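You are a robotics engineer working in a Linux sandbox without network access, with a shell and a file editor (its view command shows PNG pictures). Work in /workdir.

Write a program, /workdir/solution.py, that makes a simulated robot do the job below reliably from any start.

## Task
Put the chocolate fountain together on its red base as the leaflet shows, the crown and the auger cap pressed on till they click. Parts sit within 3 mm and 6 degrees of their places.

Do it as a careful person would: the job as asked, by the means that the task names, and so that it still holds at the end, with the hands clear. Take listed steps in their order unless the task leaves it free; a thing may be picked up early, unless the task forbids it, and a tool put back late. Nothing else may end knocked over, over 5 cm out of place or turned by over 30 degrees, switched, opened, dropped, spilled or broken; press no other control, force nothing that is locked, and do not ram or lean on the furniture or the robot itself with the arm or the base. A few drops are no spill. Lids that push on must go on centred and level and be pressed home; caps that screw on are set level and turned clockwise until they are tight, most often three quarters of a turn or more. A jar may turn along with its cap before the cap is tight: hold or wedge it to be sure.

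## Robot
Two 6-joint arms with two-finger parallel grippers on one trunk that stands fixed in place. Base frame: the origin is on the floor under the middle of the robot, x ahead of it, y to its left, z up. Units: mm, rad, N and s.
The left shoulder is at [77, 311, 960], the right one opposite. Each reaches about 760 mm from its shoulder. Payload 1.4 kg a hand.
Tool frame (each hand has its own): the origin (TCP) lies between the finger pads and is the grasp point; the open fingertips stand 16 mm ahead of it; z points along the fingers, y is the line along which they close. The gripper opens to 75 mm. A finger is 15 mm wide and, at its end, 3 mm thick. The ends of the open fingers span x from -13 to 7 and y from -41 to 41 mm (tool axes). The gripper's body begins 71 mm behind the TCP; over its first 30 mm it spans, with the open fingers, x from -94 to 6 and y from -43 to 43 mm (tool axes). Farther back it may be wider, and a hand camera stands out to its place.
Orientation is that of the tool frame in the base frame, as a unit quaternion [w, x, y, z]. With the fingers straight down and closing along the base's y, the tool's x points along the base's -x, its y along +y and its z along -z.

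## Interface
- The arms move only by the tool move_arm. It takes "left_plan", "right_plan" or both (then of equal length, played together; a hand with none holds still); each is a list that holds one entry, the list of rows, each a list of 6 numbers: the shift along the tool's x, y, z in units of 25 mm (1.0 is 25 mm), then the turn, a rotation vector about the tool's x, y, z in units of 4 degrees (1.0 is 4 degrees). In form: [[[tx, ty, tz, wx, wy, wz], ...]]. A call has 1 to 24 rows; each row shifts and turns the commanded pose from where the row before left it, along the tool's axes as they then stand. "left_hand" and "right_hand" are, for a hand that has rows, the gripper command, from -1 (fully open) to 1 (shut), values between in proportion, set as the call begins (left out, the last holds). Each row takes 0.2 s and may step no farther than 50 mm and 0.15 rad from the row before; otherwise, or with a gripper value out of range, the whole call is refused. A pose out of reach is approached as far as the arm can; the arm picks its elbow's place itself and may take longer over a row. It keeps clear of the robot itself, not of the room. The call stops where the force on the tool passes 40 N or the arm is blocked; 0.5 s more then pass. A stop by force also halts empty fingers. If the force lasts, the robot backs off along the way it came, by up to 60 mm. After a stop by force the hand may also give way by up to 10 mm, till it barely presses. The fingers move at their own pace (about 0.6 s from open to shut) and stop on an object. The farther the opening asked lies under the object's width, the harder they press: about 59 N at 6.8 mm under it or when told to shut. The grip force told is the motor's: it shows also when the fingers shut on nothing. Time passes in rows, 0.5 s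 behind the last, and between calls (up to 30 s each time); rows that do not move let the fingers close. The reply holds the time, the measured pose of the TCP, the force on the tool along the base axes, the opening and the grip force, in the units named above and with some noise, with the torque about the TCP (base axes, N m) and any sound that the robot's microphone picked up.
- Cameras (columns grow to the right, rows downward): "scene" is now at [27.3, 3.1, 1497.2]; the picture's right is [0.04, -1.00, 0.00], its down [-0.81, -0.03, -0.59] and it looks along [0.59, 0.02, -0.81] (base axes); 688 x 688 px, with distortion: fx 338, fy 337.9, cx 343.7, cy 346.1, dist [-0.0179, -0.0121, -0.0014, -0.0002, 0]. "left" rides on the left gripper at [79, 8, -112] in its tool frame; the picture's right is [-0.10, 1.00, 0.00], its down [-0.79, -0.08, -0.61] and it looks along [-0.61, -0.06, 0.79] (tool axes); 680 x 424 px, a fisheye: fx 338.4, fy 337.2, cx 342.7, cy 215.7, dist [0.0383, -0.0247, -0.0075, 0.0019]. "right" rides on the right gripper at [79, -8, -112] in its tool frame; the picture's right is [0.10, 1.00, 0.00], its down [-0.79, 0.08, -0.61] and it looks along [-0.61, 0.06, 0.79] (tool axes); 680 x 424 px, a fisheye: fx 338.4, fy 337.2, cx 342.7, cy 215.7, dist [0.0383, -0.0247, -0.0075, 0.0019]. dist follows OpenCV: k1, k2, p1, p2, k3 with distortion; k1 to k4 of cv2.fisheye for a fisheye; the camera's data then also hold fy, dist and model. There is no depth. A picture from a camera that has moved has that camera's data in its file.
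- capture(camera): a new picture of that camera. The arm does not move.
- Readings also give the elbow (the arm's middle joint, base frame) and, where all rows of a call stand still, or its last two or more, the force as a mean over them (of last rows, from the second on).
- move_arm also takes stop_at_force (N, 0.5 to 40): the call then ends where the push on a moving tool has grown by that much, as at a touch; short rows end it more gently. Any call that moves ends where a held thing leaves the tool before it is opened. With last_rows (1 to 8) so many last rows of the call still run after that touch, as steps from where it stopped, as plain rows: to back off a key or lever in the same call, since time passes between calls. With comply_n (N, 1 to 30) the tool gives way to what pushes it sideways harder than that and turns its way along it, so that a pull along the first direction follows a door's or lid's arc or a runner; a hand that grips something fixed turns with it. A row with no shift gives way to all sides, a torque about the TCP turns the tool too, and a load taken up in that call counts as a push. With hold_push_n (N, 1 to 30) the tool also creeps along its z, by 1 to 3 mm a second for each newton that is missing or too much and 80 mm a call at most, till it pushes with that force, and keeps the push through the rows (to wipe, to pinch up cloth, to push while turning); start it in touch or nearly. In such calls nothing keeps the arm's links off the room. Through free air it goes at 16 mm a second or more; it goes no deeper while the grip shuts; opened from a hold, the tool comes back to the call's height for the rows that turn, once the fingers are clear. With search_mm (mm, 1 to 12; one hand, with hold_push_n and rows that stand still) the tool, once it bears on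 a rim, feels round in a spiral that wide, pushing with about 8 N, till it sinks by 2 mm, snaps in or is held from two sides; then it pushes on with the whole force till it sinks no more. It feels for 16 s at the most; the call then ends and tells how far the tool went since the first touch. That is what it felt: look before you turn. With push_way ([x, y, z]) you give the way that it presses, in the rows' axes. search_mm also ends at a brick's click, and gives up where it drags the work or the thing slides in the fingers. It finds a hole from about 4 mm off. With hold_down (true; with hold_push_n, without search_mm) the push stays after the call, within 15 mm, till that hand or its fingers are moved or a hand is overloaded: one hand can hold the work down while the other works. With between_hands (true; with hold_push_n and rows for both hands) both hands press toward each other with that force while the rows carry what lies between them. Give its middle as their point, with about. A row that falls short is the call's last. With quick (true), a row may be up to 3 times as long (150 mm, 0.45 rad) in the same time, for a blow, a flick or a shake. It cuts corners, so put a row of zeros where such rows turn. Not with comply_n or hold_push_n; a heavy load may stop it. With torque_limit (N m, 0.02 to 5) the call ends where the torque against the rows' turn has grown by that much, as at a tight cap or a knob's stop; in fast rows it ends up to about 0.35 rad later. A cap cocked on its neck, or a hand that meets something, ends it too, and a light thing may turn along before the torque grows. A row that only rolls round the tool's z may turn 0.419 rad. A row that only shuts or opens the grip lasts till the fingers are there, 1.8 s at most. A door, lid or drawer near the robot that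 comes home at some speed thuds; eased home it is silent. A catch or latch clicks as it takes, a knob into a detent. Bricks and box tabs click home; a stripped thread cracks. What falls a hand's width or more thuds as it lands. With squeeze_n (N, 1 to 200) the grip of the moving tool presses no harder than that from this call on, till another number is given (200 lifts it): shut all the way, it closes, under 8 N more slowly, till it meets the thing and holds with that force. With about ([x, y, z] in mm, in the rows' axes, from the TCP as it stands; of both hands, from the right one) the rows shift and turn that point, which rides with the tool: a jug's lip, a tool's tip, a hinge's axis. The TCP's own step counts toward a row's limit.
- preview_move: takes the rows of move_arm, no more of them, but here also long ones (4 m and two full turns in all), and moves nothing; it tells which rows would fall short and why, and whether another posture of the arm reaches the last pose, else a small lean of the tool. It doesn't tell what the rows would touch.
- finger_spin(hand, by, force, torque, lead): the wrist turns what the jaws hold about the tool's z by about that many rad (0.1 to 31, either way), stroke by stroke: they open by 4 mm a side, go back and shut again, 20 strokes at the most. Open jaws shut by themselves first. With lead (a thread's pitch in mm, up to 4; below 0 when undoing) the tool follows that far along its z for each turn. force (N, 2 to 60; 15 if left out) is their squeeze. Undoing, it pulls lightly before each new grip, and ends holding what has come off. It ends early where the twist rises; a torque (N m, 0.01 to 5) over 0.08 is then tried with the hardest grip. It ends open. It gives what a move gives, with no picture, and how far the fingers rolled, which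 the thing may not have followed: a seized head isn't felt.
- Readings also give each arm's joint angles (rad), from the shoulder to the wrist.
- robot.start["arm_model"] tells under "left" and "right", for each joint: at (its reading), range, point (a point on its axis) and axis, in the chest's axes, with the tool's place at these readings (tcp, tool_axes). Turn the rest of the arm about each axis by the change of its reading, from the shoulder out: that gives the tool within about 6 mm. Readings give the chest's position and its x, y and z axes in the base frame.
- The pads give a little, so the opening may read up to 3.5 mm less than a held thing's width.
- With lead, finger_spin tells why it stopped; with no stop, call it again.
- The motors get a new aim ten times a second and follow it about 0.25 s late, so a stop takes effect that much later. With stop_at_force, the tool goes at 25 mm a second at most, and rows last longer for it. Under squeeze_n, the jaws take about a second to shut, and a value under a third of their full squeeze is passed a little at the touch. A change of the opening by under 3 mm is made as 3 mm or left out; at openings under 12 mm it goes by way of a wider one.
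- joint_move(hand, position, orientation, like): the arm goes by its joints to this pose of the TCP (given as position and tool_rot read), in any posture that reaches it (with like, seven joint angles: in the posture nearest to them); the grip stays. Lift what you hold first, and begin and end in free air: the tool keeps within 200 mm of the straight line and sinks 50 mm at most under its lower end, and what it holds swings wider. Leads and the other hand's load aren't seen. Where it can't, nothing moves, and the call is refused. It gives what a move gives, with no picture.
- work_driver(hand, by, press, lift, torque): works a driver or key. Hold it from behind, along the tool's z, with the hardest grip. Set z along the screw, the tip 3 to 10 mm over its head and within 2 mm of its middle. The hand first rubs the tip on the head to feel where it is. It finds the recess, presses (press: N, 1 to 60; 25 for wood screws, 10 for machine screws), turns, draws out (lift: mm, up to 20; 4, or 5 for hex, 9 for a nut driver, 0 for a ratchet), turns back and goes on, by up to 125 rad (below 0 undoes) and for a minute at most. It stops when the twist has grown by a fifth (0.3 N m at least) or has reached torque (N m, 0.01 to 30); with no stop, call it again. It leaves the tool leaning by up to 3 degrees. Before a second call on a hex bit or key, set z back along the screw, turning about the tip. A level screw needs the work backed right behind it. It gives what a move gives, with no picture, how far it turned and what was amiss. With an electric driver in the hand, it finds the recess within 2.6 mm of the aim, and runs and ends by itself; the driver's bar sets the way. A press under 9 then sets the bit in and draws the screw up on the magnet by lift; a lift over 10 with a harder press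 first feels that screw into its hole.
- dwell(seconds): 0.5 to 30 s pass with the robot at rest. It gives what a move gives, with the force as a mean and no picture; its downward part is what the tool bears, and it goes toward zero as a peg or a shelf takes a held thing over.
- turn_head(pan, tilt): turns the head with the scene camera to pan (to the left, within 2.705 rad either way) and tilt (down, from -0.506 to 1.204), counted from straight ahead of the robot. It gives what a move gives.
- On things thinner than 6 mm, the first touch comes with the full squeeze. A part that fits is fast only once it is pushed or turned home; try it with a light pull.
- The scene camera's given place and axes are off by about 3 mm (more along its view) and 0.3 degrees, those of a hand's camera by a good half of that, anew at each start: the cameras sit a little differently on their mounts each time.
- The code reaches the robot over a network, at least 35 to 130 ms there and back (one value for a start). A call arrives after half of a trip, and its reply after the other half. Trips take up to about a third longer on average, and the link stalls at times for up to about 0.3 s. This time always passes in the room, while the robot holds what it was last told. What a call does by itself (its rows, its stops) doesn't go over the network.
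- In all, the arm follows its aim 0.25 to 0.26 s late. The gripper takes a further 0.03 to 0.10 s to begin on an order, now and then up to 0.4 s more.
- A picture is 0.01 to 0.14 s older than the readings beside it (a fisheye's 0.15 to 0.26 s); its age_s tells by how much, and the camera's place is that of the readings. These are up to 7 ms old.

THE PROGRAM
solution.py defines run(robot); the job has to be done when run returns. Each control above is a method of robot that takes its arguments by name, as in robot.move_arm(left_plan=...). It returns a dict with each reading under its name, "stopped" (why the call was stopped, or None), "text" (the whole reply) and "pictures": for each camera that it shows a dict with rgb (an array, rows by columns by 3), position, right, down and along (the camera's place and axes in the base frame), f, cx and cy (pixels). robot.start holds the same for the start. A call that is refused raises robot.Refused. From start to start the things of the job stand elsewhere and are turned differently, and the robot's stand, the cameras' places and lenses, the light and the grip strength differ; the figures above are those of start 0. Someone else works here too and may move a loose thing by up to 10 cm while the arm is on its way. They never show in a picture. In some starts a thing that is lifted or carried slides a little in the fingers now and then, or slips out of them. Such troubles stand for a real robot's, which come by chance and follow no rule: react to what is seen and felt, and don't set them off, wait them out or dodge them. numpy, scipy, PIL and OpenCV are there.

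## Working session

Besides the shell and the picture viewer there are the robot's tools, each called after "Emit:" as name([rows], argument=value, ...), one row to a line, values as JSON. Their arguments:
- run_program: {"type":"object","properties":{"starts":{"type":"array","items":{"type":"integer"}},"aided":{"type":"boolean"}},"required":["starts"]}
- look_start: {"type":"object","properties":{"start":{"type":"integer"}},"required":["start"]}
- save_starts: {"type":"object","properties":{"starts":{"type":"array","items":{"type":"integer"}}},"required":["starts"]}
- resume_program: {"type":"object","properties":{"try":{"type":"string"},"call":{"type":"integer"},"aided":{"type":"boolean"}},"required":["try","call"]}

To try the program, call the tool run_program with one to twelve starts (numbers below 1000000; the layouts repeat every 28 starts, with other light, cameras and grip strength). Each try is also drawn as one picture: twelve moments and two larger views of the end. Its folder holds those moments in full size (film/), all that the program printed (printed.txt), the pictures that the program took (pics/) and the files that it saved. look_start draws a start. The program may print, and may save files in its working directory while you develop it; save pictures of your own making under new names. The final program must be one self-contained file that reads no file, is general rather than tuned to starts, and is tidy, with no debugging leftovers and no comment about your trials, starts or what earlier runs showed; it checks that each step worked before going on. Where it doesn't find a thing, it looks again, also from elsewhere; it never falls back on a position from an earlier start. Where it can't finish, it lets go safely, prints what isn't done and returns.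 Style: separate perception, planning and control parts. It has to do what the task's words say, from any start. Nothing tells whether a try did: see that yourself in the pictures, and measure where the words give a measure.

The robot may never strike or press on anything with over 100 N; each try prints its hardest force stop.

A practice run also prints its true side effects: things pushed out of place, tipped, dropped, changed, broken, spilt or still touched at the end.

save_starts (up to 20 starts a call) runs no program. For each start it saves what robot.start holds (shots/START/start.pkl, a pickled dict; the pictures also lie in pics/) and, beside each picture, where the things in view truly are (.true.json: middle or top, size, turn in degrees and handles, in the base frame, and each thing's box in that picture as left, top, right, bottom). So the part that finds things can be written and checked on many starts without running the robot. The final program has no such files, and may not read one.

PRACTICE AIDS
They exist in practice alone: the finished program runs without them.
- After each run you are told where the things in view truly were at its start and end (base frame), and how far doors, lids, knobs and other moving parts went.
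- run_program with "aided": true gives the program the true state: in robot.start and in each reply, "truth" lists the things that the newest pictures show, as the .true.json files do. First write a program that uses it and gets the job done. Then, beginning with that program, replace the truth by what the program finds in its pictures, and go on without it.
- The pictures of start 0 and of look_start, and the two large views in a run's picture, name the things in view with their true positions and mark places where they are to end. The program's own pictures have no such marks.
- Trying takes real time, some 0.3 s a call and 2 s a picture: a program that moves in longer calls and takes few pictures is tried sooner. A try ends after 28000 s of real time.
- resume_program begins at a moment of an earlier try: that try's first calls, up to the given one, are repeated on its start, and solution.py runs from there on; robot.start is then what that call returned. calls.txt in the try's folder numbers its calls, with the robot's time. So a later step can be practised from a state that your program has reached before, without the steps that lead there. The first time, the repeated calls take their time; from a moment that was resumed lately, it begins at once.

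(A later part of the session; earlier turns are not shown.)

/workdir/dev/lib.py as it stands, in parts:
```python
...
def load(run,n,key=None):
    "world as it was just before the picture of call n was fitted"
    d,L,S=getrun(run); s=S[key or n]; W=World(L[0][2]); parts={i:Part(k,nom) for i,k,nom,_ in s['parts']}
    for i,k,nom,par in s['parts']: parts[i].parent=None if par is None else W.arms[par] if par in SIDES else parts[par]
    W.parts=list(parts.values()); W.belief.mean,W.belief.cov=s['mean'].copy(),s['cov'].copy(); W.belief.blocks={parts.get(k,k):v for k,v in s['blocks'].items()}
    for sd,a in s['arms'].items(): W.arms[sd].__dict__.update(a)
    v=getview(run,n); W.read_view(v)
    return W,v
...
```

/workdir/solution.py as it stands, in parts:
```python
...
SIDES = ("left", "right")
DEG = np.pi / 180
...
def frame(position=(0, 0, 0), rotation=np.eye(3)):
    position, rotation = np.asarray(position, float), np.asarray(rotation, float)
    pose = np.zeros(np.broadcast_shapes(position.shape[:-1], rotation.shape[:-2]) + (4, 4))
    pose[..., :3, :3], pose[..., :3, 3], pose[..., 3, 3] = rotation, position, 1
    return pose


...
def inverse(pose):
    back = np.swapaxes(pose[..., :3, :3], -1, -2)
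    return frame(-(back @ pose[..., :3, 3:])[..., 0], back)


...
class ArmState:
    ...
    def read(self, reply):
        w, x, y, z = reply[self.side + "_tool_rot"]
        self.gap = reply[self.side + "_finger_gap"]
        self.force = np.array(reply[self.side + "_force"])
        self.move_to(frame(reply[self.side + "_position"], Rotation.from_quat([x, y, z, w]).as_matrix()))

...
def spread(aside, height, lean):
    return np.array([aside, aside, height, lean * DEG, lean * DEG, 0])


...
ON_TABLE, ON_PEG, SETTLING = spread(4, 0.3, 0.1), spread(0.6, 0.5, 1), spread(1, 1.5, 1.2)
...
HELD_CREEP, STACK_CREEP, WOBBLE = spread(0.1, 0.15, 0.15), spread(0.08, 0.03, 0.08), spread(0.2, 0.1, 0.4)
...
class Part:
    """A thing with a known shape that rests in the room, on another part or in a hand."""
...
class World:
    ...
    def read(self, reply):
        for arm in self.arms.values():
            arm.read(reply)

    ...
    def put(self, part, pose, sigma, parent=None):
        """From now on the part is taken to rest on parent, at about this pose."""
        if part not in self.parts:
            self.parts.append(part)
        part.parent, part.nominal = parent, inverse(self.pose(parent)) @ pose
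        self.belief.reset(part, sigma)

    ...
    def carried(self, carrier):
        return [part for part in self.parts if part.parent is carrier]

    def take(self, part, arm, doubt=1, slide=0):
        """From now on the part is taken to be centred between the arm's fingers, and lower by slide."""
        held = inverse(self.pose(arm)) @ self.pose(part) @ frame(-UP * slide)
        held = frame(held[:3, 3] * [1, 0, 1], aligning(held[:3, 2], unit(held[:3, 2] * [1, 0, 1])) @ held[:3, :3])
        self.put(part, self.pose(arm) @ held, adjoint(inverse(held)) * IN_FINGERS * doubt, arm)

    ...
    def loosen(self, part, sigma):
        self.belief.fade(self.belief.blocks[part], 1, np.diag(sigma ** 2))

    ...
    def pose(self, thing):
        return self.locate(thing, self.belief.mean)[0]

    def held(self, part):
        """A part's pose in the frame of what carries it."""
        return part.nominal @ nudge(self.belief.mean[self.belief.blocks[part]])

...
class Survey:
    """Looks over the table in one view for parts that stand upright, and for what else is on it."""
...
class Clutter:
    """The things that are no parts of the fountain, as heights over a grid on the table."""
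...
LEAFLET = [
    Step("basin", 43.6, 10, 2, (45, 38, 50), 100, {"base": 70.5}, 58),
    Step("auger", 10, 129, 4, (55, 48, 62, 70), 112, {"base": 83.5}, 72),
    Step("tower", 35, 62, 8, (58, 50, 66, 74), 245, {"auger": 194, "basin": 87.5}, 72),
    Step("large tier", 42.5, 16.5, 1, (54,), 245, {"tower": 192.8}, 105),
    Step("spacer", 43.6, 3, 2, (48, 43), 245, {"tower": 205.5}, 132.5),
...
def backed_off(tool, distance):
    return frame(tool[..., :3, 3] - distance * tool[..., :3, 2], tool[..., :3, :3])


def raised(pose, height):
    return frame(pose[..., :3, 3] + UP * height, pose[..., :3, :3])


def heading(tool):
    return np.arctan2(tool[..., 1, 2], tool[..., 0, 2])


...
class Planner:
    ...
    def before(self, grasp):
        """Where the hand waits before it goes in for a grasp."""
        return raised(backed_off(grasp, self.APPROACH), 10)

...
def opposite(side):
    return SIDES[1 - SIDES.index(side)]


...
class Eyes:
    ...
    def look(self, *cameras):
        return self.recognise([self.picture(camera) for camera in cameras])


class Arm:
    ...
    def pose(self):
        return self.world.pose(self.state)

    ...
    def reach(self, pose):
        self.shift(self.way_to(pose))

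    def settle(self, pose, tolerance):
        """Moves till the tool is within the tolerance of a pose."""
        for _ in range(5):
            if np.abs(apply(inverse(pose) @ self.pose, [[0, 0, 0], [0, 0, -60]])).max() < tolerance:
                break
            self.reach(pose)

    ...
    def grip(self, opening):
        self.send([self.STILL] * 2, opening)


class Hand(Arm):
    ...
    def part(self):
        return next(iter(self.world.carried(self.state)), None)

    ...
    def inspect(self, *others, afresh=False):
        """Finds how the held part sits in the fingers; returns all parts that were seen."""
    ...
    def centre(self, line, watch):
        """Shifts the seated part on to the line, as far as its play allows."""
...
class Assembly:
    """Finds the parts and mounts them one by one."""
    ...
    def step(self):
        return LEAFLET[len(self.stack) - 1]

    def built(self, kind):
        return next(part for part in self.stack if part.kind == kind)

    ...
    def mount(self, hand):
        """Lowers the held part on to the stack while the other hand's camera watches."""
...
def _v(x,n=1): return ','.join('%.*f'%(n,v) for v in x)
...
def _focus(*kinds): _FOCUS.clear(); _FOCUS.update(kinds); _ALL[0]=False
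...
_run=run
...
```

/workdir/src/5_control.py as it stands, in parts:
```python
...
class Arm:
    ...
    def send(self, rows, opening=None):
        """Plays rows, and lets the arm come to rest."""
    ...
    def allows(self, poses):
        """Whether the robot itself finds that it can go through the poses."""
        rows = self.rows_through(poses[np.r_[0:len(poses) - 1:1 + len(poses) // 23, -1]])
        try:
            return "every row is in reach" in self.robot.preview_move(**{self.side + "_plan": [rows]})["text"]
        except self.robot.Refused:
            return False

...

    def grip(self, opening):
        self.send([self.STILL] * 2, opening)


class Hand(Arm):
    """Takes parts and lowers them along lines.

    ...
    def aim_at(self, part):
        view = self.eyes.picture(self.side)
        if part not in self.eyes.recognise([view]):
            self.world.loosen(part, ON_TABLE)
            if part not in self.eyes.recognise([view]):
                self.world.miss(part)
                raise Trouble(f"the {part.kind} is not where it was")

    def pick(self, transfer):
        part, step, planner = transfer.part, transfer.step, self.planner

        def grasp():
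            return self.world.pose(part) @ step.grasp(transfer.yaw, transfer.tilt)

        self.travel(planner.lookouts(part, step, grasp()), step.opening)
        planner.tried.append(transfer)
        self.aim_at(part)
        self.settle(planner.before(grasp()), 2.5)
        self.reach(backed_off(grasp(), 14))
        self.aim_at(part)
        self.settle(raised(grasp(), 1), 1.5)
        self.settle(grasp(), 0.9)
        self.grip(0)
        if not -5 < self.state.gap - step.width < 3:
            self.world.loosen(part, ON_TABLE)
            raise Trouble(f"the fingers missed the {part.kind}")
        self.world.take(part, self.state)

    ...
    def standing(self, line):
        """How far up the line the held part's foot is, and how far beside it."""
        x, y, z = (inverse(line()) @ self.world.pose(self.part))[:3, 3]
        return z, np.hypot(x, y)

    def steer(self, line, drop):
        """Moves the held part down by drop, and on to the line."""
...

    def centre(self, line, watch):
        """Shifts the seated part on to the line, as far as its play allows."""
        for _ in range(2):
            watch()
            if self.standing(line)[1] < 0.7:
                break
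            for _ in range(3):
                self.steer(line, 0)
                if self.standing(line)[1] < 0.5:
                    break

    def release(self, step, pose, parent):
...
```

```bash
cd /workdir; ls runs | tail -14; for s in 46 42; do echo == $s; d=runs/018_start$s; n=$(grep -n "MOUNT cap" $d/trace.txt | tail -1 | cut -d: -f1); tail -n +$n $d/trace.txt | cut -c1-150; done; ls runs/018_start46
```

```text
015_start52
015_start54
018_start37
018_start38
018_start40
018_start42
018_start43
018_start44
018_start46
018_start47
018_start49
018_start50
018_start51
018_start53
== 46
[695] MOUNT cap
[697]  travel left 436,70,1004 yaw -35 tilt 48
[699]  travel right 377,-58,1026 yaw 66 tilt 42
[701]    see le cap:100 aug:101
[701]    see ri aug:71 cap:96
[701]   held 14.7,-0.2,17.2,49.2 gap 20.4 at 438.2,67.7,982.5
[702]   steer 12.8 h=239.0 off -0.0,1.5 ln 0.3,-0.3 stall 0.0 lead -0.2,-1.1,-0.2 F 2,-1,1
[704]    see le cap:100 aug:102
[704]    see ri aug:76 cap:96
[704]   held 14.7,-0.2,17.2,49.0 gap 20.4 at 441.0,73.9,969.9
[705]   steer 4.0 h=236.5 off 1.2,-0.2 ln -0.4,0.5 stall 0.0 lead -1.2,-1.1,-1.5 F 1,0,-0
[706]   steer 4.0 h=231.3 off -0.8,0.9 ln -0.0,0.3 stall 0.0 lead -0.5,-1.7,-0.3 F 0,-1,1
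[707]   steer 0.5 h=231.6 off -0.3,0.7 ln -0.1,0.4 stall 0.8 lead 0.0,-2.0,-1.2 F -0,-1,0
[708]   steer 0.6 h=231.9 off 0.2,0.5 ln -0.3,0.4 stall 1.7 lead -0.0,-2.3,-2.1 F 1,-1,0
[709]   steer 6.4 h=228.9 off 0.9,0.3 ln -0.4,0.5 stall 5.1 lead -0.6,-2.1,-5.3 F 0,1,1
[710]   steer 0.5 h=227.9 off 0.6,0.1 ln -0.4,0.5 stall 0.0 lead -1.2,-2.3,-4.8 F 1,-0,1
[711]   steer 2.4 h=225.5 off -0.4,0.2 ln -0.1,0.3 stall 0.0 lead -0.9,-2.4,-4.9 F -1,1,1
[711]  threaded
[712]   steer 5.0 h=220.3 off -0.3,0.3 ln 0.1,0.1 stall 0.0 lead -0.9,-2.6,-4.8 F 0,0,1
[713]   steer 4.0 h=219.3 off 1.4,-1.0 ln -0.3,0.4 stall 3.0 lead -2.2,-1.8,-7.9 F 0,-0,1
[714]   steer 4.0 h=219.2 off 4.1,-2.4 ln -1.3,1.0 stall 6.9 lead -5.8,0.4,-11.9 F 1,-0,3
[714]  sunk True
[715]   steer -4.9 h=219.0 off -0.3,1.4 ln -0.1,-0.3 stall 1.8 lead -5.5,-0.5,-6.8 F -0,0,-0
[716]   push 3 part 439.9,74.5,950.0 ln 0.3,0.6 lead -14.5,5.1,-24.8 F 0.3,-0.1,3.2
[717]   push 6 part 440.7,73.7,949.9 ln 0.0,0.7 lead -25.2,11.9,-41.3 F 1.0,-1.2,6.3
[718]   push 9 part 440.9,73.5,950.0 ln -0.0,0.7 lead -37.0,18.6,-57.0 F -0.1,-0.5,9.3
[719]    !! move_arm None ['heard: snap']
[719]   push 12 part 441.0,72.8,948.7 ln -0.1,1.0 lead -49.1,26.6,-70.1 F 0.4,0.4,11.4
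[720]   push 0.0 part 440.6,73.3,948.8 ln 0.2,0.9 lead -5.5,-0.1,-6.1 F -0.4,-0.4,-2.2
[722]    see le cap:100
[722]    see ri cap:96
[722]   held 14.7,-0.3,17.1,48.9 gap 20.4 at 440.4,72.4,949.1
[723]   steer 0.0 h=219.7 off -1.5,1.0 ln 0.1,0.4 stall 0.4 lead -4.2,-1.2,-6.3 F 0,1,-0
[724]   steer 0.0 h=219.3 off -1.1,0.7 ln 0.4,0.2 stall 0.0 lead -3.3,-1.8,-6.0 F -1,0,-2
[725]   steer 0.0 h=219.1 off -0.6,0.3 ln 0.5,0.1 stall 0.0 lead -2.8,-2.0,-6.0 F -1,2,-2
[727]    see le cap:90
[727]    see ri cap:92
[727]   held 14.7,-0.2,17.1,48.9 gap 20.4 at 441.2,70.4,949.1
[728]   steer 0.0 h=219.0 off -0.2,0.4 ln 0.5,-0.1 stall 0.0 lead -2.6,-1.9,-5.8 F -2,1,-1
[729]  grip left 38.0 gap 38.4 at 439.3,72.2,971.2 lead -2.6,-1.9,-5.8
[732]    see le cap:100
[732]    see ri cap:100
[732] STACK base 440.9,69.1,729.8 | sml 0.1,-0.1,168.8 0.0 | cro -0.4,0.0,197.0 0.4 | cap 1.7,1.5,219.2 1.1 t=1046
[734]  travel left 318,452,1010 yaw -8 tilt 22
[736]  travel right 325,-448,1009 yaw 11 tilt 22
== 42
[628] MOUNT cap
[630]  travel right 516,88,1009 yaw 48 tilt 48
[632]  travel left 409,184,1024 yaw -42 tilt 42
[634]    see ri cap:92 aug:107
[634]    see le aug:67 cap:100
[634]   held 13.0,0.6,18.5,47.1 gap 20.6 at 519.5,92.1,987.4
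[635]   steer 17.1 h=243.3 off 0.5,-0.4 ln -0.7,-0.5 stall 0.0 lead -0.4,0.5,-3.9 F 1,1,1
[636]   steer 5.2 h=235.5 off 0.3,-0.5 ln -0.0,0.1 stall 0.0 lead -0.4,0.8,-1.4 F 1,0,2
[638]    see ri cap:100 aug:84
[638]    see le !aug:14 cap:100
[638]   held 13.2,0.6,18.3,47.3 gap 20.6 at 520.0,94.2,966.5
[639]   steer 4.0 h=227.4 off -1.4,-0.6 ln 0.6,0.4 stall 0.0 lead 0.5,1.6,2.5 F 2,-0,-0
[640]   steer 1.9 h=225.1 off 0.2,1.0 ln 0.4,0.1 stall 0.0 lead 0.6,0.4,2.9 F 1,1,0
[640]  threaded
[641]   steer 4.7 h=218.7 off 0.2,0.6 ln 0.5,0.2 stall 0.0 lead 0.5,-0.1,4.6 F 2,2,1
[642]   steer 4.0 h=218.5 off 0.1,1.1 ln 0.1,-0.2 stall 3.7 lead 0.0,-0.5,0.9 F 2,2,2
[643]   steer 4.0 h=218.4 off 1.7,2.1 ln -0.6,-0.7 stall 7.6 lead -1.7,-2.2,-2.9 F 2,2,2
[643]  sunk True
[644]   steer -5.6 h=219.5 off -1.7,-1.8 ln 0.2,0.2 stall 3.1 lead 0.4,-0.9,1.6 F -2,-2,-1
[645]   push 3 part 520.3,94.2,949.0 ln 1.2,0.4 lead -8.7,-9.0,-19.2 F -6.6,-5.8,-0.5
[646]   push 6 part 519.3,93.1,949.3 ln 1.1,0.3 lead -16.6,-16.5,-40.2 F -3.3,-2.1,4.2
[647]   push 9 part 519.6,93.8,949.8 ln 1.0,0.2 lead -26.6,-24.7,-60.1 F 2.1,0.2,9.5
[648]    !! move_arm None ['heard: snap']
[648]   push 12 part 519.1,92.9,948.2 ln 1.0,0.4 lead -36.1,-33.3,-77.1 F 0.7,0.7,10.4
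[649]   push 0.0 part 520.4,93.8,949.0 ln 0.9,0.3 lead -1.6,-2.4,2.8 F 3.8,1.1,1.4
[651]    see ri cap:100
[651]    see le cap:84
[651]   held 13.2,0.5,18.3,47.4 gap 20.6 at 520.4,94.7,949.5
[652]   steer 0.0 h=219.4 off 1.0,0.4 ln 0.6,0.0 stall 0.0 lead -2.9,-2.7,3.1 F 3,2,-0
[653]   steer 0.0 h=219.6 off 0.3,-0.1 ln 0.3,-0.3 stall 0.2 lead -3.2,-2.4,3.0 F 2,2,1
[655]    see ri cap:100
[655]    see le cap:89
[655]   held 13.3,0.4,18.2,47.5 gap 20.6 at 519.1,93.5,949.3
[656]   steer 0.0 h=219.9 off 0.1,-0.3 ln 0.5,-0.2 stall 0.3 lead -3.5,-2.1,2.7 F 3,2,1
[657]  grip right 38.0 gap 37.7 at 515.7,89.5,970.7 lead -3.5,-2.1,2.7
[660]    see le cap:95
[660]    see ri cap:96
[660] STACK base 517.5,93.2,729.6 | sml -0.3,0.2,169.0 0.3 | cro -0.2,-0.3,196.9 0.5 | cap 0.9,1.7,219.1 0.9 t=947
[662]  travel left 320,446,1009 yaw -11 tilt 22
[664]  travel right 319,-453,1014 yaw 9 tilt 22
calls.txt
film
film.png
log.pkl
pics
printed.txt
snap.pkl
solution.py
trace.txt
```

```bash
cd /workdir; ls dev; cat build.sh; ls runs | head -40 | tr '\n' ' '; grep -l "_DEV" dev/*.py; tail -5 runs/018_start46/calls.txt | cut -c1-200; sed -n '715,722p' runs/018_start46/calls.txt | cut -c1-160
```

```text
a.png
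b.png
bundle.py
bundle0.pkl
calib0.py
calib1.py
calib2.py
cams0.pkl
cams_006_start0.pkl
cams_006_start13.pkl
e1.py
e2.py
e3.py
errm.py
explore_lib.py
f0.py
kin.py
lib.py
m0.png
m1.png
m2.png
m3.png
m4.png
models.py
o0.txt
o13.txt
obs_006_start0.pkl
obs_006_start13.pkl
ov.py
replay.py
s0.png
s1.png
s2.png
s3.png
s4.png
show.py
sum.sh
t46.py
t_aug.py
t_bar.py
t_cl3.py
t_clut.py
t_clut2.py
t_col.py
t_crop.py
t_det.py
t_exp.py
t_fine.py
t_fing.py
t_fing2.py
t_follow.py
t_heldq.py
t_hit.py
t_hit2.py
t_inn.py
t_kin.py
t_lag.py
t_leaf.py
t_maps.py
t_mc.py
t_near.py
t_off.py
t_opts.py
t_plan.py
t_prof.py
t_q.py
t_rows.py
t_slide.py
t_stiff.py
t_tab.py
t_tight.py
t_track.py
vis.py
wrap.py
z0.png
z4.png
#!/bin/bash
cd /workdir; cat src/[0-8]_*.py > solution.py; [ "$1" = dev ] && cat dev/wrap.py >> solution.py; python3 -c "import ast;ast.parse(open('solution.py').read())"; wc -l solution.py
003_start4 004_start0 005_start0 006_start0 006_start13 007_start0 008_start0 009_start0 010_start13 011_start0 012_start29 012_start45 012_start48 012_start49 013_start31 013_start48 014_start29 014_start32 014_start39 014_start45 014_start48 014_start49 015_start30 015_start33 015_start34 015_start35 015_start36 015_start39 015_start41 015_start46 015_start49 015_start50 015_start52 015_start54 018_start37 018_start38 018_start40 018_start42 018_start43 018_start44 dev/wrap.py
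732 1001.8 s capture
733 1002.3 s preview_move
734 1006.3 s move_arm
735 1006.5 s preview_move
736 1010.6 s move_arm
715 983.2 s move_arm
716 984.9 s move_arm
717 986.4 s move_arm
718 987.8 s move_arm
719 989.2 s move_arm
720 991.7 s move_arm
721 991.9 s capture
722 992.0 s capture
```

```bash
cd /workdir; cat src/3_finding.py
```

```text
def ramp(value, start, end):
    return np.clip((value - start) / (end - start), 0, 1)


class Survey:
    """Looks over the table in one view for parts that stand upright, and for what else is on it."""

    AREA = np.array([[130, -620], [850, 620]])
    TILE = 40
    SURE = 0.76
    CLIPPED = 246

    def __init__(self, world, view):
        self.world, self.view = world, view
        camera = world.pose(view)
        self.eye, self.back = camera[:3, 3], inverse(camera)
        self.hidden = world.hider(self.eye)
        self.colours = self.sort_colours()

    def pixels(self, points):
        return self.view.pixels(apply(self.back, points))

    def sees(self, points):
        return self.view.shows(apply(self.back, points)) & ~self.hidden(points)

    def sample(self, image, pixels):
        u, v = (np.clip(pixels[..., i] + 0.5, 0, self.view.size[i] - 1).astype(np.int32) for i in (0, 1))
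        return image[v, u]

    def sort_colours(self):
        """How well each pixel fits each named colour, judged against the table's own."""
        rgb = cv2.GaussianBlur(self.view.rgb, (0, 0), 0.8)
        logs = np.log(rgb + 12)
        middle = box(np.arange(250, 600, 8), np.arange(-260, 300, 8), [TABLE])
        samples = self.sample(logs, self.pixels(middle[self.sees(middle)])).reshape(-1, 3)
        samples = samples if len(samples) > 50 else logs[::8, ::8].reshape(-1, 3)
        green = samples @ [-0.5, 1, -0.5]
        difference = logs - np.median(samples[green >= np.median(green)], 0)
        # An overexposed channel may be as bright as the table would be there.
        clipped = (rgb > self.CLIPPED) & (rgb.min(2, keepdims=True) < self.CLIPPED)
        restored = np.where(clipped, difference.max(2, keepdims=True), difference)
        hues = np.float32([[0.5, -1, 0.5], [1, 0, -1], [1 / 3] * 3])
        (pink, warm, light), (off_green, off_grey, _) = (np.moveaxis(d @ hues.T, 2, 0) for d in (difference, restored))
        neutral = ramp(np.abs(warm), 0.25, 0.12)
        rough = cv2.morphologyEx(light, cv2.MORPH_GRADIENT, np.ones((3, 3), np.uint8))
        plain = neutral * ramp(light, -0.7, -0.45) * ramp(rough, 0.2, 0.08)
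        table = ramp(np.abs(off_green), 0.05, 0.03) * plain
        return {"red": ramp(pink, 0.15, 0.3) * ramp(warm, 0.3, 0.6),
                "wood": ramp(warm, 0.12, 0.25) * ramp(pink, 0.2, 0.1) * ramp(light, -0.8, -0.55),
                "dark": ramp(light, -0.35, -0.8) * neutral,
                "steel": ramp(pink, 0.02, 0.05) * neutral * ramp(light, -1.1, -0.7),
                "plain": plain, "table": table, "bare": table * ramp(off_grey, 0.06, 0.02)}

    def rings(self, kind, spot):
        """The points of the part's coloured rings that would show, and a ring of table round it."""
        shape, a = SHAPES[kind], np.linspace(0, 2 * np.pi, 20, endpoint=False)
        for r, z, colour in COLOURS[kind] + [(shape.radius + 10.5, 0, "table")]:
            points = np.c_[r * np.cos(a), r * np.sin(a), np.full(len(a), z)]
            points = points[~shape.hides(points, self.eye - spot)]
            if len(points):
                yield points + spot, colour

    def match(self, kind, spot, shifts, careful=False):
        """How much edges and colours speak for the part at spot + each shift.

        A careful match leaves out what known things hide."""
        shape, view, eye = SHAPES[kind], self.view, self.eye - spot

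        def placed(points):
            pixels = self.pixels(points)
            return pixels + np.tensordot(shifts, self.pixels(points + np.eye(3)[:, None]) - pixels, 1)

        def shown(points):
            return self.sees(points) if careful else np.ones(len(points), bool)

        rings = [(points[shown(points)], colour) for points, colour in self.rings(kind, spot)]
        if len(rings) < 2 or any(len(points) == 0 for points, _ in rings):
            return np.zeros(len(shifts))
        *own, around = [self.sample(self.colours[colour], placed(points)).mean(1) for points, colour in rings]
        likely = (np.mean(own, 0) > 0.25) & (around > 0.2)
        score = likely * 0.3 * (np.mean(own, 0) + around)
        if likely.any():
            points, tangents = shape.outline(eye, World.SPACING * np.linalg.norm(eye) / view.focal[0])
            keep = np.flatnonzero(~shape.hides(points, eye))
            keep = keep[::1 + len(keep) // 100]
            seen = shown(points[keep] + spot)
            if seen.mean() < 0.55:
                return np.zeros(len(shifts))
            points, tangents, shifts = points[keep[seen]] + spot, tangents[keep[seen]], shifts[likely]
            normals = view.normals(apply(self.back, points), tangents @ self.back[:3, :3].T)
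            score[likely] += view.edginess(placed(points), normals).mean(1)
        return score

    def best_near(self, kind, spot, span, careful=False):
        pixel = np.linalg.norm(self.eye - spot) / self.view.focal[0]
        steps = np.linspace(-span / 2, span / 2, int((2.5 if careful else 1.1) * span / pixel) + 2)
        shifts = box(steps, steps, [0])
        score = self.match(kind, spot, shifts, careful)
        return score.max(), spot + shifts[score.argmax()]

    def find(self, parts):
        """Looks for parts whose place is not known, and puts those it finds into the world."""
        tiles = box(*(np.arange(low, high, self.TILE) for low, high in self.AREA.T), [TABLE])
        tiles = tiles[self.view.shows(apply(self.back, tiles))]
        table = tiles[self.sample(self.colours["table"], self.pixels(tiles)) > 0.5]
        tiles = tiles[np.any(np.linalg.norm(tiles[:, None] - table, axis=2) < 125, 1)]
        leads = []
        for kind in dict.fromkeys(part.kind for part in parts):
            peaks = sorted((self.best_near(kind, tile, self.TILE) for tile in tiles), key=lambda peak: -peak[0])
            leads += [(kind, spot) for score, spot in peaks[:12] if score > 0.45]
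        missing = list(parts)
        while missing:
            wanted = {part.kind: part for part in missing}
            leads = [(kind, spot) for kind, spot in leads
                     if kind in wanted and self.world.room(spot) > SHAPES[kind].radius - 4]
            matches = [self.best_near(kind, spot, 6, careful=True) for kind, spot in leads]
            scores = [score - 0.15 * self.world.misses(kind, spot) for (kind, _), (score, spot) in zip(leads, matches)]
            if max(scores, default=0) < self.SURE:
                break
            best = np.argmax(scores)
            part = wanted[leads.pop(best)[0]]
            self.world.put(part, frame(matches[best][1]), ON_TABLE)
            hidden = self.world.hider(self.eye)
            fit = self.world.fit(self.view, part, hidden)
            if fit and fit.good:
                missing.remove(part)
                self.hidden = hidden
            else:
                self.world.forget(part)
        return missing

    def silhouette(self, bodies):
        """The pixels that convex bodies and their shadows cover."""
        mask = np.zeros(self.view.size[::-1], np.uint8)
        for points in bodies:
            cv2.fillConvexPoly(mask, cv2.convexHull(np.rint(self.pixels(points)).astype(np.int32)), 1)
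        return cv2.dilate(mask, cv2.getStructuringElement(cv2.MORPH_ELLIPSE, (15, 15))) > 0

    def bare_table(self):
        """The pixels of the table's colour, but for stretches that are overexposed all over."""
        stretches, count = ndimage.label(ndimage.binary_opening(self.colours["bare"] > 0.5, np.ones((3, 3))))
        clipped = ndimage.mean(self.view.smooth.max(2) > self.CLIPPED, stretches, np.arange(1, count + 1))
        return np.r_[False, clipped < 0.8][stretches]

    def clutter(self, earlier=None):
        """How high unknown things may stand on the table; what the parts hide is taken from an earlier look."""
        bodies = {part: apply(self.world.pose(part), part.shape.surface(12)) for part in self.world.parts}
        known = self.silhouette([box(PLATE[:, 0], np.linspace(*PLATE[:, 1], 9), PLATE[:, 2]), *bodies.values()])
        green = self.bare_table()
        taken = np.array([~green, ~green & (self.colours["plain"] < 0.5)]) & ~known
        if earlier:
            new = [part for part in self.world.carried(None) if earlier.distance(self.world.pose(part)[:3, 3]) < 0]
            new += [other for part in new for other in self.world.carried(part)]
            taken |= earlier.taken & known & ~self.silhouette(bodies[part] for part in new)
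        xs, ys = (np.arange(low, high, Clutter.CELL) for low, high in self.AREA.T)
        cells = box(xs, ys, [TABLE]).reshape(len(xs), len(ys), 3)

        def heights(mask, thinnest, highest):
            mask = ndimage.binary_opening(mask, np.ones((thinnest, thinnest)))
            patches = ndimage.label(mask, np.ones((3, 3)))[0]
            mask = ndimage.binary_dilation(mask & (np.bincount(patches.ravel()) > 25)[patches], iterations=2)
            levels = [self.sample(mask, self.pixels(cells + UP * z)) for z in np.arange(0, highest, Clutter.CELL)]
            return np.cumprod(levels, 0).sum(0) * Clutter.CELL

        def within(points, margin):
            planes = ConvexHull(points).equations
            return np.all(cells[..., :2] @ planes[:, :2].T + planes[:, 2] < -margin, -1)

        free = self.sample(green, self.pixels(cells)) & self.view.shows(apply(self.back, cells))
        free = ndimage.binary_opening(free, iterations=4)
        top = cells[free][:, :2]
        on_table, beside = within(top, 12), ~within(top, 0) & (cells[..., 0] > top[:, 0].min())
        result = on_table * heights(taken[0], 1, 150) + beside * heights(taken[1], 9, 70)
        edge = self.back_edge(free | (self.world.room(cells) < 0), self.sample(taken[0], self.pixels(cells)))
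        behind = np.arange(len(xs))[:, None] - edge
        result = np.where(behind > -3, np.clip(2 * Clutter.CELL * (behind + 1), 0, 270), result)
        return Clutter(self.AREA[0], result, on_table, taken)

    @staticmethod
    def back_edge(free, taken):
        """For each column of cells, the row where the free table ends and the leaflets lean back."""
        rows, columns = np.indices(free.shape)
        last = np.max(rows * free, 0)
        shown = np.flatnonzero(free.any(0) & np.all(taken | (np.abs(rows - last - 3) > 1), 0))
        edge = np.full(len(last), len(free))
        for side in ("previous", "next") if len(shown) > 1 else ():
            edge = np.fmin(edge, interp1d(shown, last[shown], side, bounds_error=False)(columns[0]))
        return ndimage.grey_closing(np.where(free.any(0), np.maximum(edge, last), 2 * len(free)), 21)


class Clutter:
    """The things that are no parts of the fountain, as heights over a grid on the table."""

    CELL = 6

    def __init__(self, corner, heights, on_table, taken):
        self.corner, self.heights = np.r_[corner, TABLE], heights
        self.taken = taken      # the pixels of the scene camera that they cover
        filled = np.arange(0, 340, self.CELL) < heights[..., None]
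        self.field = ndimage.distance_transform_edt(~filled).astype(np.float32) * self.CELL - self.CELL / 2
        self.inland = ndimage.distance_transform_edt(on_table & (heights == 0)) * self.CELL

    def cell(self, points):
        index = np.rint((points - self.corner) / self.CELL).astype(int)
        return tuple(np.moveaxis(np.clip(index, 0, np.array(self.field.shape) - 1), -1, 0))

    def distance(self, points):
        return self.field[self.cell(points)]

    def free_round(self, spots):
        """The radius of bare table round each spot."""
        return self.inland[self.cell(spots)[:2]]
```

```bash
cd /workdir; ls shots | head -3; ls shots/1000 shots/1000/pics; python3 - <<'E'
import json,glob
f=sorted(glob.glob('/workdir/shots/1000/pics/*scene*.true.json'))[0]
t=json.load(open(f))
t=t if isinstance(t,list) else t.get('things',t)
for x in t:
    if 'cap' in x['name'] or 'auger' in x['name'] or 'base' in x['name']: print(x)
E
cat dev/replay.py | head -40
```

```text
0
1
10
shots/1000:
pics
start.pkl

shots/1000/pics:
000_left.json
000_left.png
000_left.true.json
000_right.json
000_right.png
000_right.true.json
000_scene.json
000_scene.png
000_scene.true.json
{'name': 'fountain base', 'centre': [413.0, 45.0, 772.0], 'size': [140.0, 140.0, 84.0], 'yaw': -94.0, 'tilt': 0, 'foot_top_z': [730.0, 814.0], 'box': [298, 276, 365, 343]}
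{'name': 'fountain auger', 'centre': [451.0, -227.0, 819.0], 'size': [27.0, 26.0, 158.0], 'yaw': -110.0, 'tilt': 0, 'foot_top_z': [740.0, 898.0], 'box': [450, 271, 476, 307]}
{'name': 'auger cap', 'centre': [482.0, -91.0, 742.0], 'size': [22.0, 22.0, 25.0], 'yaw': 59.0, 'tilt': 0, 'foot_top_z': [730.0, 755.0], 'box': [389, 282, 399, 295]}
"re-runs a try's own solution.py on its logged replies, to get snap.pkl"
import sys,glob,pickle,os,cv2
d=sorted(glob.glob('/workdir/runs/%s*'%sys.argv[1]))[0]; L=pickle.load(open(d+'/log.pkl','rb'))
src=open(d+'/solution.py').read(); src=src[:src.index('# ---- dev only')]+open('/workdir/dev/wrap.py').read()
from lib import picfile
class Refused(Exception): pass
class Fake:
    start=L[0][2]; Refused=Refused; n=0
    def __getattr__(s,name):
        def g(**kw):
            s.n+=1; nm,k,rep=L[s.n]; assert nm==name,(s.n,nm,name); rep=dict(rep)
            rep['pictures']={c:dict(p,rgb=cv2.imread(picfile(d,L,s.n))[...,::-1]) for c,p in rep['pictures'].items()}
            return rep
        return g
os.makedirs('/tmp/rp',exist_ok=True); os.chdir('/tmp/rp'); ns={'__name__':'__main__'}; exec(src,ns); ns['run'](Fake()); os.system('cp /tmp/rp/snap.pkl %s/'%d)
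```

```bash
cd /workdir; cat > dev/resume.py <<'E'


def _resume(rec,run,n):
    "an Assembly as it was just before the picture of call n was fitted"
    d='/workdir/runs/'+run; L=_pk.load(open(d+'/log.pkl','rb')); S=_pk.load(open(d+'/snap.pkl','rb')); s=S[n]
    rec.start=L[0][2]; rec.log[0]=L[0]; A=Assembly(rec); W=A.world
    parts={i:Part(k,nom) for i,k,nom,_ in s['parts']}
    for i,k,nom,par in s['parts']: parts[i].parent=None if par is None else W.arms[par] if par in SIDES else parts[par]
    W.parts=list(parts.values()); W.belief.mean,W.belief.cov=s['mean'].copy(),s['cov'].copy(); W.belief.blocks={parts.get(k,k):v for k,v in s['blocks'].items()}
    for sd,a in s['arms'].items(): W.arms[sd].__dict__.update(a)
    A.base=[p for p in W.parts if p.kind=='base'][0]; A.stand=[p for p in W.parts if p.kind=='stand'][0]
    on=sorted(W.carried(A.base),key=lambda p:(round(W.pose(p)[2,3]/8),p.kind!='auger',W.pose(p)[2,3])); A.stack=[A.base]; rest=[p for p in W.parts if p not in on and p.kind not in('base','stand')]; A.loose=[]
    for st in LEAFLET:
        p=[p for p in on if p.kind==st.kind]
        if p and not A.loose: A.stack.append(p[0]); on.remove(p[0])
        else: p=[p for p in rest+on if p.kind==st.kind and p not in A.loose]; A.loose.append(p[0] if p else Part(st.kind))
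    key=max(k for k in S if isinstance(k,tuple) and k[1]<=n); h=S[key].astype(int)
    A.planner.clutter=Clutter(Survey.AREA[0],h,h<250,np.unpackbits(S['after%d'%key[1]]['taken'])[:2*688*688].reshape(2,688,688)>0)
    return A
def _truth(rec,*names):
    T={}
    for _,_,r in rec.log[1:]:
        for t in r.get('truth') or []: T[t['name']]=t
    return ' '.join('%s %s t%s'%(n.split()[-1][:3],_v(np.subtract(T[n]['centre'],np.r_[T['fountain base']['centre'][:2],0]),0),T[n]['tilt']) for n in names if n in T and 'fountain base' in T)
E
cat > dev/x1.py <<'E'
def _DEV(rec):
    A=_resume(rec,'018_start46',721); W=A.world; part=A.loose[0]; hand=A.hands[part.parent.side]; step=A.step; other=opposite(hand.side); _focus('cap','crown')
    def watch(afresh=False):
        for o in A.stack: W.loosen(o,STACK_CREEP)
        hand.inspect(other)
    def report(tag):
        W.loosen(part,spread(2,0.3,1.5))
        for o in A.stack: W.loosen(o,STACK_CREEP)
        seen=A.eyes.look(*SIDES); b=inverse(W.pose(A.base)); c=A.built('crown')
        print(tag,part in seen,'cap',_v((b@W.pose(part))[:3,3]),'ln',_v((b@W.pose(part))[:2,2]/DEG),'cro',_v((b@W.pose(c))[:2,3]),'|',_truth(rec,'auger cap','fountain auger','fountain crown','fountain tower'))
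    for k,off in enumerate([(0,0),(-1,-0.7),(0,0),(-2,-1.5),(1.5,1)]):
        line=lambda: W.pose(A.base)@frame((*off,0))
        hand.centre(line,watch); b=inverse(W.pose(A.base)); print('== aim',off,'held',_v((b@W.pose(part))[:3,3]),'ln',_v((b@W.pose(part))[:2,2]/DEG),'F',_v(hand.state.force),_truth(rec,'auger cap','fountain auger'))
        start=hand.pose; held=W.held(part); W.put(part,W.pose(part),SETTLING,A.base); hand.grip(step.opening); report('open')
        rec.dwell(seconds=4); report('wait')
        hand.reach(backed_off(start,40)); report('back')
        rec.dwell(seconds=10); report('wait')
        if k==0: print('base est',_v(W.pose(A.base)[:3,3]),[t['centre'] for t in rec.log[-1][2]['truth'] if t['name']=='fountain base'])
        g=lambda: frame(W.pose(part)[:3,3]-start[:3,:3]@held[:3,3],start[:3,:3])
        hand.settle(raised(g(),1),1.5); hand.settle(g(),0.9); hand.grip(0); W.take(part,hand.state); hand.inspect(afresh=True)
E
./build.sh dev; cat dev/resume.py dev/x1.py >> solution.py
```

```text
2029 solution.py
```

Emit:
resume_program(try="018_start46", call=722, aided=true)

```text
start 46: the program ran to its end; ended at 1210 s after 164 calls; force stops 0; side effects: fountain cap is still touched; picture: runs/019_start46/film.png
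truly, at the start (base frame, mm): fountain base middle [440.0, 64.0, 772.0], turned -90.0 degrees; fountain basin middle [490.0, 245.0, 745.0], turned -91.0 degrees; fountain auger middle [521.0, -66.0, 819.0], turned -62.0 degrees; fountain tower middle [462.0, -183.0, 797.0], turned 72.0 degrees; large tier middle [322.0, 305.0, 743.0], turned -165.0 degrees; tier spacer middle [294.0, 111.0, 738.0], turned 59.0 degrees; medium tier middle [415.0, -89.0, 743.0], turned -98.0 degrees; tier spacer middle [292.0, 4.0, 738.0], turned -89.0 degrees; small tier middle [282.0, -177.0, 743.0], turned 143.0 degrees; fountain crown middle [274.0, -74.0, 742.0], turned -66.0 degrees; auger cap middle [549.0, 31.0, 742.0], turned -55.0 degrees; pump plunger middle [410.0, 413.0, 774.0], turned -90.0 degrees; peg stand middle [521.0, -66.0, 741.0], turned -62.0 degrees; pump spring middle [300.0, 433.0, 768.0], turned -90.0 degrees; pump barrel middle [500.0, 413.0, 794.0], turned -90.0 degrees; small parts board middle [300.0, 463.0, 742.0], turned -90.0 degrees
truly, at the end (base frame, mm): fountain base middle [440.0, 64.0, 772.0], turned -90.0 degrees; fountain basin middle [441.0, 65.0, 803.0], turned -147.0 degrees; fountain auger middle [441.0, 65.0, 881.0], turned -53.0 degrees; large tier middle [441.0, 64.0, 849.0], turned -163.0 degrees; medium tier middle [441.0, 65.0, 880.0], turned -121.0 degrees; small tier middle [441.0, 65.0, 911.0], turned 173.0 degrees; fountain crown middle [441.0, 65.0, 938.0], turned -99.0 degrees; auger cap middle [440.0, 67.0, 961.0], turned -41.0 degrees; peg stand middle [517.0, -63.0, 741.0], turned -62.0 degrees; leaflet middle [699.0, 60.0, 863.0], turned -90.0 degrees; pump barrel middle [500.0, 413.0, 794.0], turned -90.0 degrees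; pump plunger middle [410.0, 413.0, 774.0], turned -90.0 degrees; pump spring middle [300.0, 433.0, 768.0], turned -90.0 degrees; green tea towel middle [377.0, -408.0, 747.0], its own corners [[356.0, -319.0, 731.0], [315.0, -375.0, 731.0], [450.0, -487.0, 731.0], [475.0, -361.0, 732.0]], 27% lying open
9.2 ln 1.3,0.2 cro -0.1,0.2 | cap 4,3,961 t2 aug 2,1,881 t2 cro 1,1,938 t0 tow 1,1,869 t0
wait True cap 1.9,1.5,219.1 ln 1.3,0.3 cro -0.1,0.2 | cap 4,3,961 t2 aug 2,1,881 t2 cro 1,1,938 t0 tow 1,1,869 t0
base est 440.9,69.1,729.8 [[440.0, 64.0, 772.0]]
== aim (-1, -0.7) held -0.9,-0.1,219.3 ln -0.0,-0.4 F 1.7,0.0,0.3 cap 1,1,961 t1 aug 0,0,881 t0
open True cap 0.7,2.8,219.1 ln 0.8,0.7 cro -0.2,0.1 | cap 3,4,961 t2 aug 1,2,881 t2 cro 1,1,938 t0 tow 1,1,869 t0
wait True cap 0.6,2.8,219.1 ln 1.2,0.8 cro -0.2,0.1 | cap 3,4,961 t2 aug 1,2,881 t2 cro 1,1,938 t0 tow 1,1,869 t0
back True cap 0.5,2.8,219.1 ln 1.2,0.6 cro -0.2,0.1 | cap 3,4,961 t2 aug 1,2,881 t2 cro 1,1,938 t0 tow 1,1,869 t0
wait True cap 0.5,2.7,219.2 ln 1.3,0.6 cro -0.2,0.1 | cap 3,4,961 t2 aug 1,2,881 t2 cro 1,1,938 t0 tow 1,1,869 t0
== aim (0, 0) held -0.3,0.6,218.9 ln -0.2,-0.5 F -0.9,0.6,1.1 cap 1,1,961 t1 aug 1,0,881 t1
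open True cap 0.7,2.7,219.0 ln 0.2,0.4 cro -0.3,-0.0 | cap 3,4,961 t2 aug 1,2,881 t2 cro 1,1,938 t0 tow 1,1,869 t0
wait True cap 0.7,2.8,219.0 ln 1.0,0.8 cro -0.3,-0.0 | cap 3,4,961 t2 aug 1,2,881 t2 cro 1,1,938 t0 tow 1,1,869 t0
back True cap 0.6,2.6,219.2 ln 1.4,0.9 cro -0.3,-0.1 | cap 3,4,961 t2 aug 1,2,881 t2 cro 1,1,938 t0 tow 1,1,869 t0
wait True cap 0.6,2.7,219.2 ln 1.5,0.8 cro -0.3,-0.1 | cap 3,4,961 t2 aug 1,2,881 t2 cro 1,1,938 t0 tow 1,1,869 t0
== aim (-2, -1.5) held -1.4,0.3,219.1 ln -0.4,-0.6 F -0.5,2.3,0.0 cap 0,1,961 t1 aug 0,0,881 t1
open True cap -0.4,0.8,219.1 ln -0.0,-0.4 cro -0.3,-0.1 | cap 1,2,961 t1 aug 1,1,881 t1 cro 1,1,938 t0 tow 1,1,869 t0
wait True cap -0.6,0.3,219.2 ln 0.2,-0.1 cro -0.3,-0.1 | cap 1,1,961 t1 aug 1,1,881 t1 cro 1,1,938 t0 tow 1,1,869 t0
back True cap -1.3,-0.5,219.2 ln 0.5,-0.9 cro -0.3,-0.1 | cap 1,0,961 t0 aug 1,0,881 t0 cro 1,1,938 t0 tow 1,1,869 t0
wait True cap -1.3,-0.6,219.3 ln 0.6,-1.0 cro -0.3,-0.1 | cap 1,0,961 t0 aug 1,0,881 t0 cro 1,1,938 t0 tow 1,1,869 t0
== aim (1.5, 1) held 1.6,1.2,218.9 ln 0.4,-0.3 F -3.5,1.3,0.9 cap 3,2,961 t1 aug 2,1,881 t1
open True cap -0.7,2.0,218.9 ln -0.1,-0.1 cro -0.2,-0.1 | cap 1,4,961 t1 aug 1,2,881 t1 cro 1,1,938 t0 tow 1,1,869 t0
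wait True cap -0.9,2.3,219.0 ln -0.0,-0.2 cro -0.2,-0.1 | cap 1,4,961 t1 aug 1,2,881 t1 cro 1,1,938 t0 tow 1,1,869 t0
back True cap -1.1,2.3,219.1 ln 0.3,0.2 cro -0.2,-0.2 | cap 1,4,961 t1 aug 1,2,881 t1 cro 1,1,938 t0 tow 1,1,869 t0
wait True cap -1.1,2.3,219.2 ln 0.3,0.3 cro -0.2,-0.2 | cap 1,4,961 t1 aug 1,2,881 t1 cro 1,1,938 t0 tow 1,1,869 t0
wall 249 cpu 11
```

```bash
cd /workdir; python3 - <<'E'
import re
p='src/5_control.py'; s=open(p).read()
s=s.replace('''        self.aim_at(part)
        self.settle(planner.before(grasp()), 2.5)
        self.reach(backed_off(grasp(), 14))
''','''        self.aim_at(part)
        self.settle(planner.before(grasp()), 2.5)
        self.close_on(part, step, grasp)

    def close_on(self, part, step, grasp):
        """Goes in along the fingers to the latest estimate of a grasp, and grips the part."""
        self.reach(backed_off(grasp(), 14))
''')
s=s.replace('''    def centre(self, line, watch):
        """Shifts the seated part on to the line, as far as its play allows."""
        for _ in range(2):
            watch()
            if self.standing(line)[1] < 0.7:
                break
            for _ in range(3):
                self.steer(line, 0)
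                if self.standing(line)[1] < 0.5:
                    break
''','''    def centre(self, line, watch, looks=2, tolerance=0.7):
        """Shifts the seated part on to the line, as far as its play allows."""
        for _ in range(looks):
            watch()
            if self.standing(line)[1] < tolerance:
                break
            for _ in range(3):
                self.steer(line, 0)
                if self.standing(line)[1] < 0.7 * tolerance:
                    break
''')
s=s.replace('''    def grip(self, opening):
        self.send([self.STILL] * 2, opening)
''','''    def grip(self, opening):
        self.send([self.STILL] * 2, opening)

    def wait(self, seconds):
        self.world.read(self.robot.dwell(seconds=seconds))
''')
open(p,'w').write(s)
E
cat > dev/x2.py <<'E'


def _tr(rec):
    T={}
    for _,_,r in rec.log[1:]:
        for t in r.get('truth') or []: T[t['name']]=t
    return T
_NM={'base':'fountain base','basin':'fountain basin','auger':'fountain auger','tower':'fountain tower','crown':'fountain crown','cap':'auger cap'}
def _DEV(rec):
    out=[]; rng=np.random.default_rng(int(abs(rec.start['left_position'][0])*10)); mount=Assembly.mount
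    def state(A,parts):
        W=A.world; b=inverse(W.pose(A.base)); T=_tr(rec)
        return dict(n=_CNT[0],base=W.pose(A.base),est={p.kind:b@W.pose(p) for p in parts},true={k:T.get(_NM.get(k,k)) for k in ['base']+[p.kind for p in parts]})
    def mount2(A,hand):
        part,step,W=hand.part,A.step,A.world; other=opposite(hand.side); rel=Hand.release; last={}
        def rel2(h,*a): last.update(rot=h.pose[:3,:3],held=W.held(part),st=state(A,A.stack[1:]+[part]),F=h.state.force); rel(h,*a)
        Hand.release=rel2
        try: mount(A,hand)
        finally: Hand.release=rel
        out.append(('mounted',step.kind,state(A,A.stack[1:])))
        if step.kind!='cap': return
        def watch(afresh=False):
            for o in A.stack[:-1]: W.loosen(o,STACK_CREEP)
            hand.inspect(other)
        def look():
            W.loosen(part,spread(2,0.3,1.5))
            for o in A.stack[:-1]: W.loosen(o,STACK_CREEP)
            A.eyes.look(*SIDES); return state(A,A.stack[1:])
        aim=np.zeros(2); lift=0
        for k in range(9):
            s1=look(); hand.wait(8); s2=look()
            out.append(('trial',dict(aim=aim,lift=lift,held=last['st'],F=last['F'],first=s1,late=s2,yaw=heading(hand.pose))))
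            _pk.dump(out,open('exp.pkl','wb'))
            if k==8: break
            hand.close_on(part,step,lambda: frame(W.pose(part)[:3,3]-last['rot']@last['held'][:3,3],last['rot'])); hand.inspect(afresh=True)
            aim=np.array([-0.7,-0.4])+rng.normal(size=2)*0.7; lift=k%2; line=lambda: W.pose(A.base)@frame((*aim,0))
            if lift:
                for _ in range(5):
                    if hand.standing(line)[0]>220.2: break
                    hand.steer(line,-1.2)
            hand.centre(line,watch,6,0.45)
            rot,held=last['rot'],last['held']; rel2(hand,step,W.pose(part),A.base); last.update(rot=rot,held=held)
    Assembly.mount=mount2
    _run(rec)
E
./build.sh dev; cat dev/x2.py >> solution.py
```

```text
2036 solution.py
```

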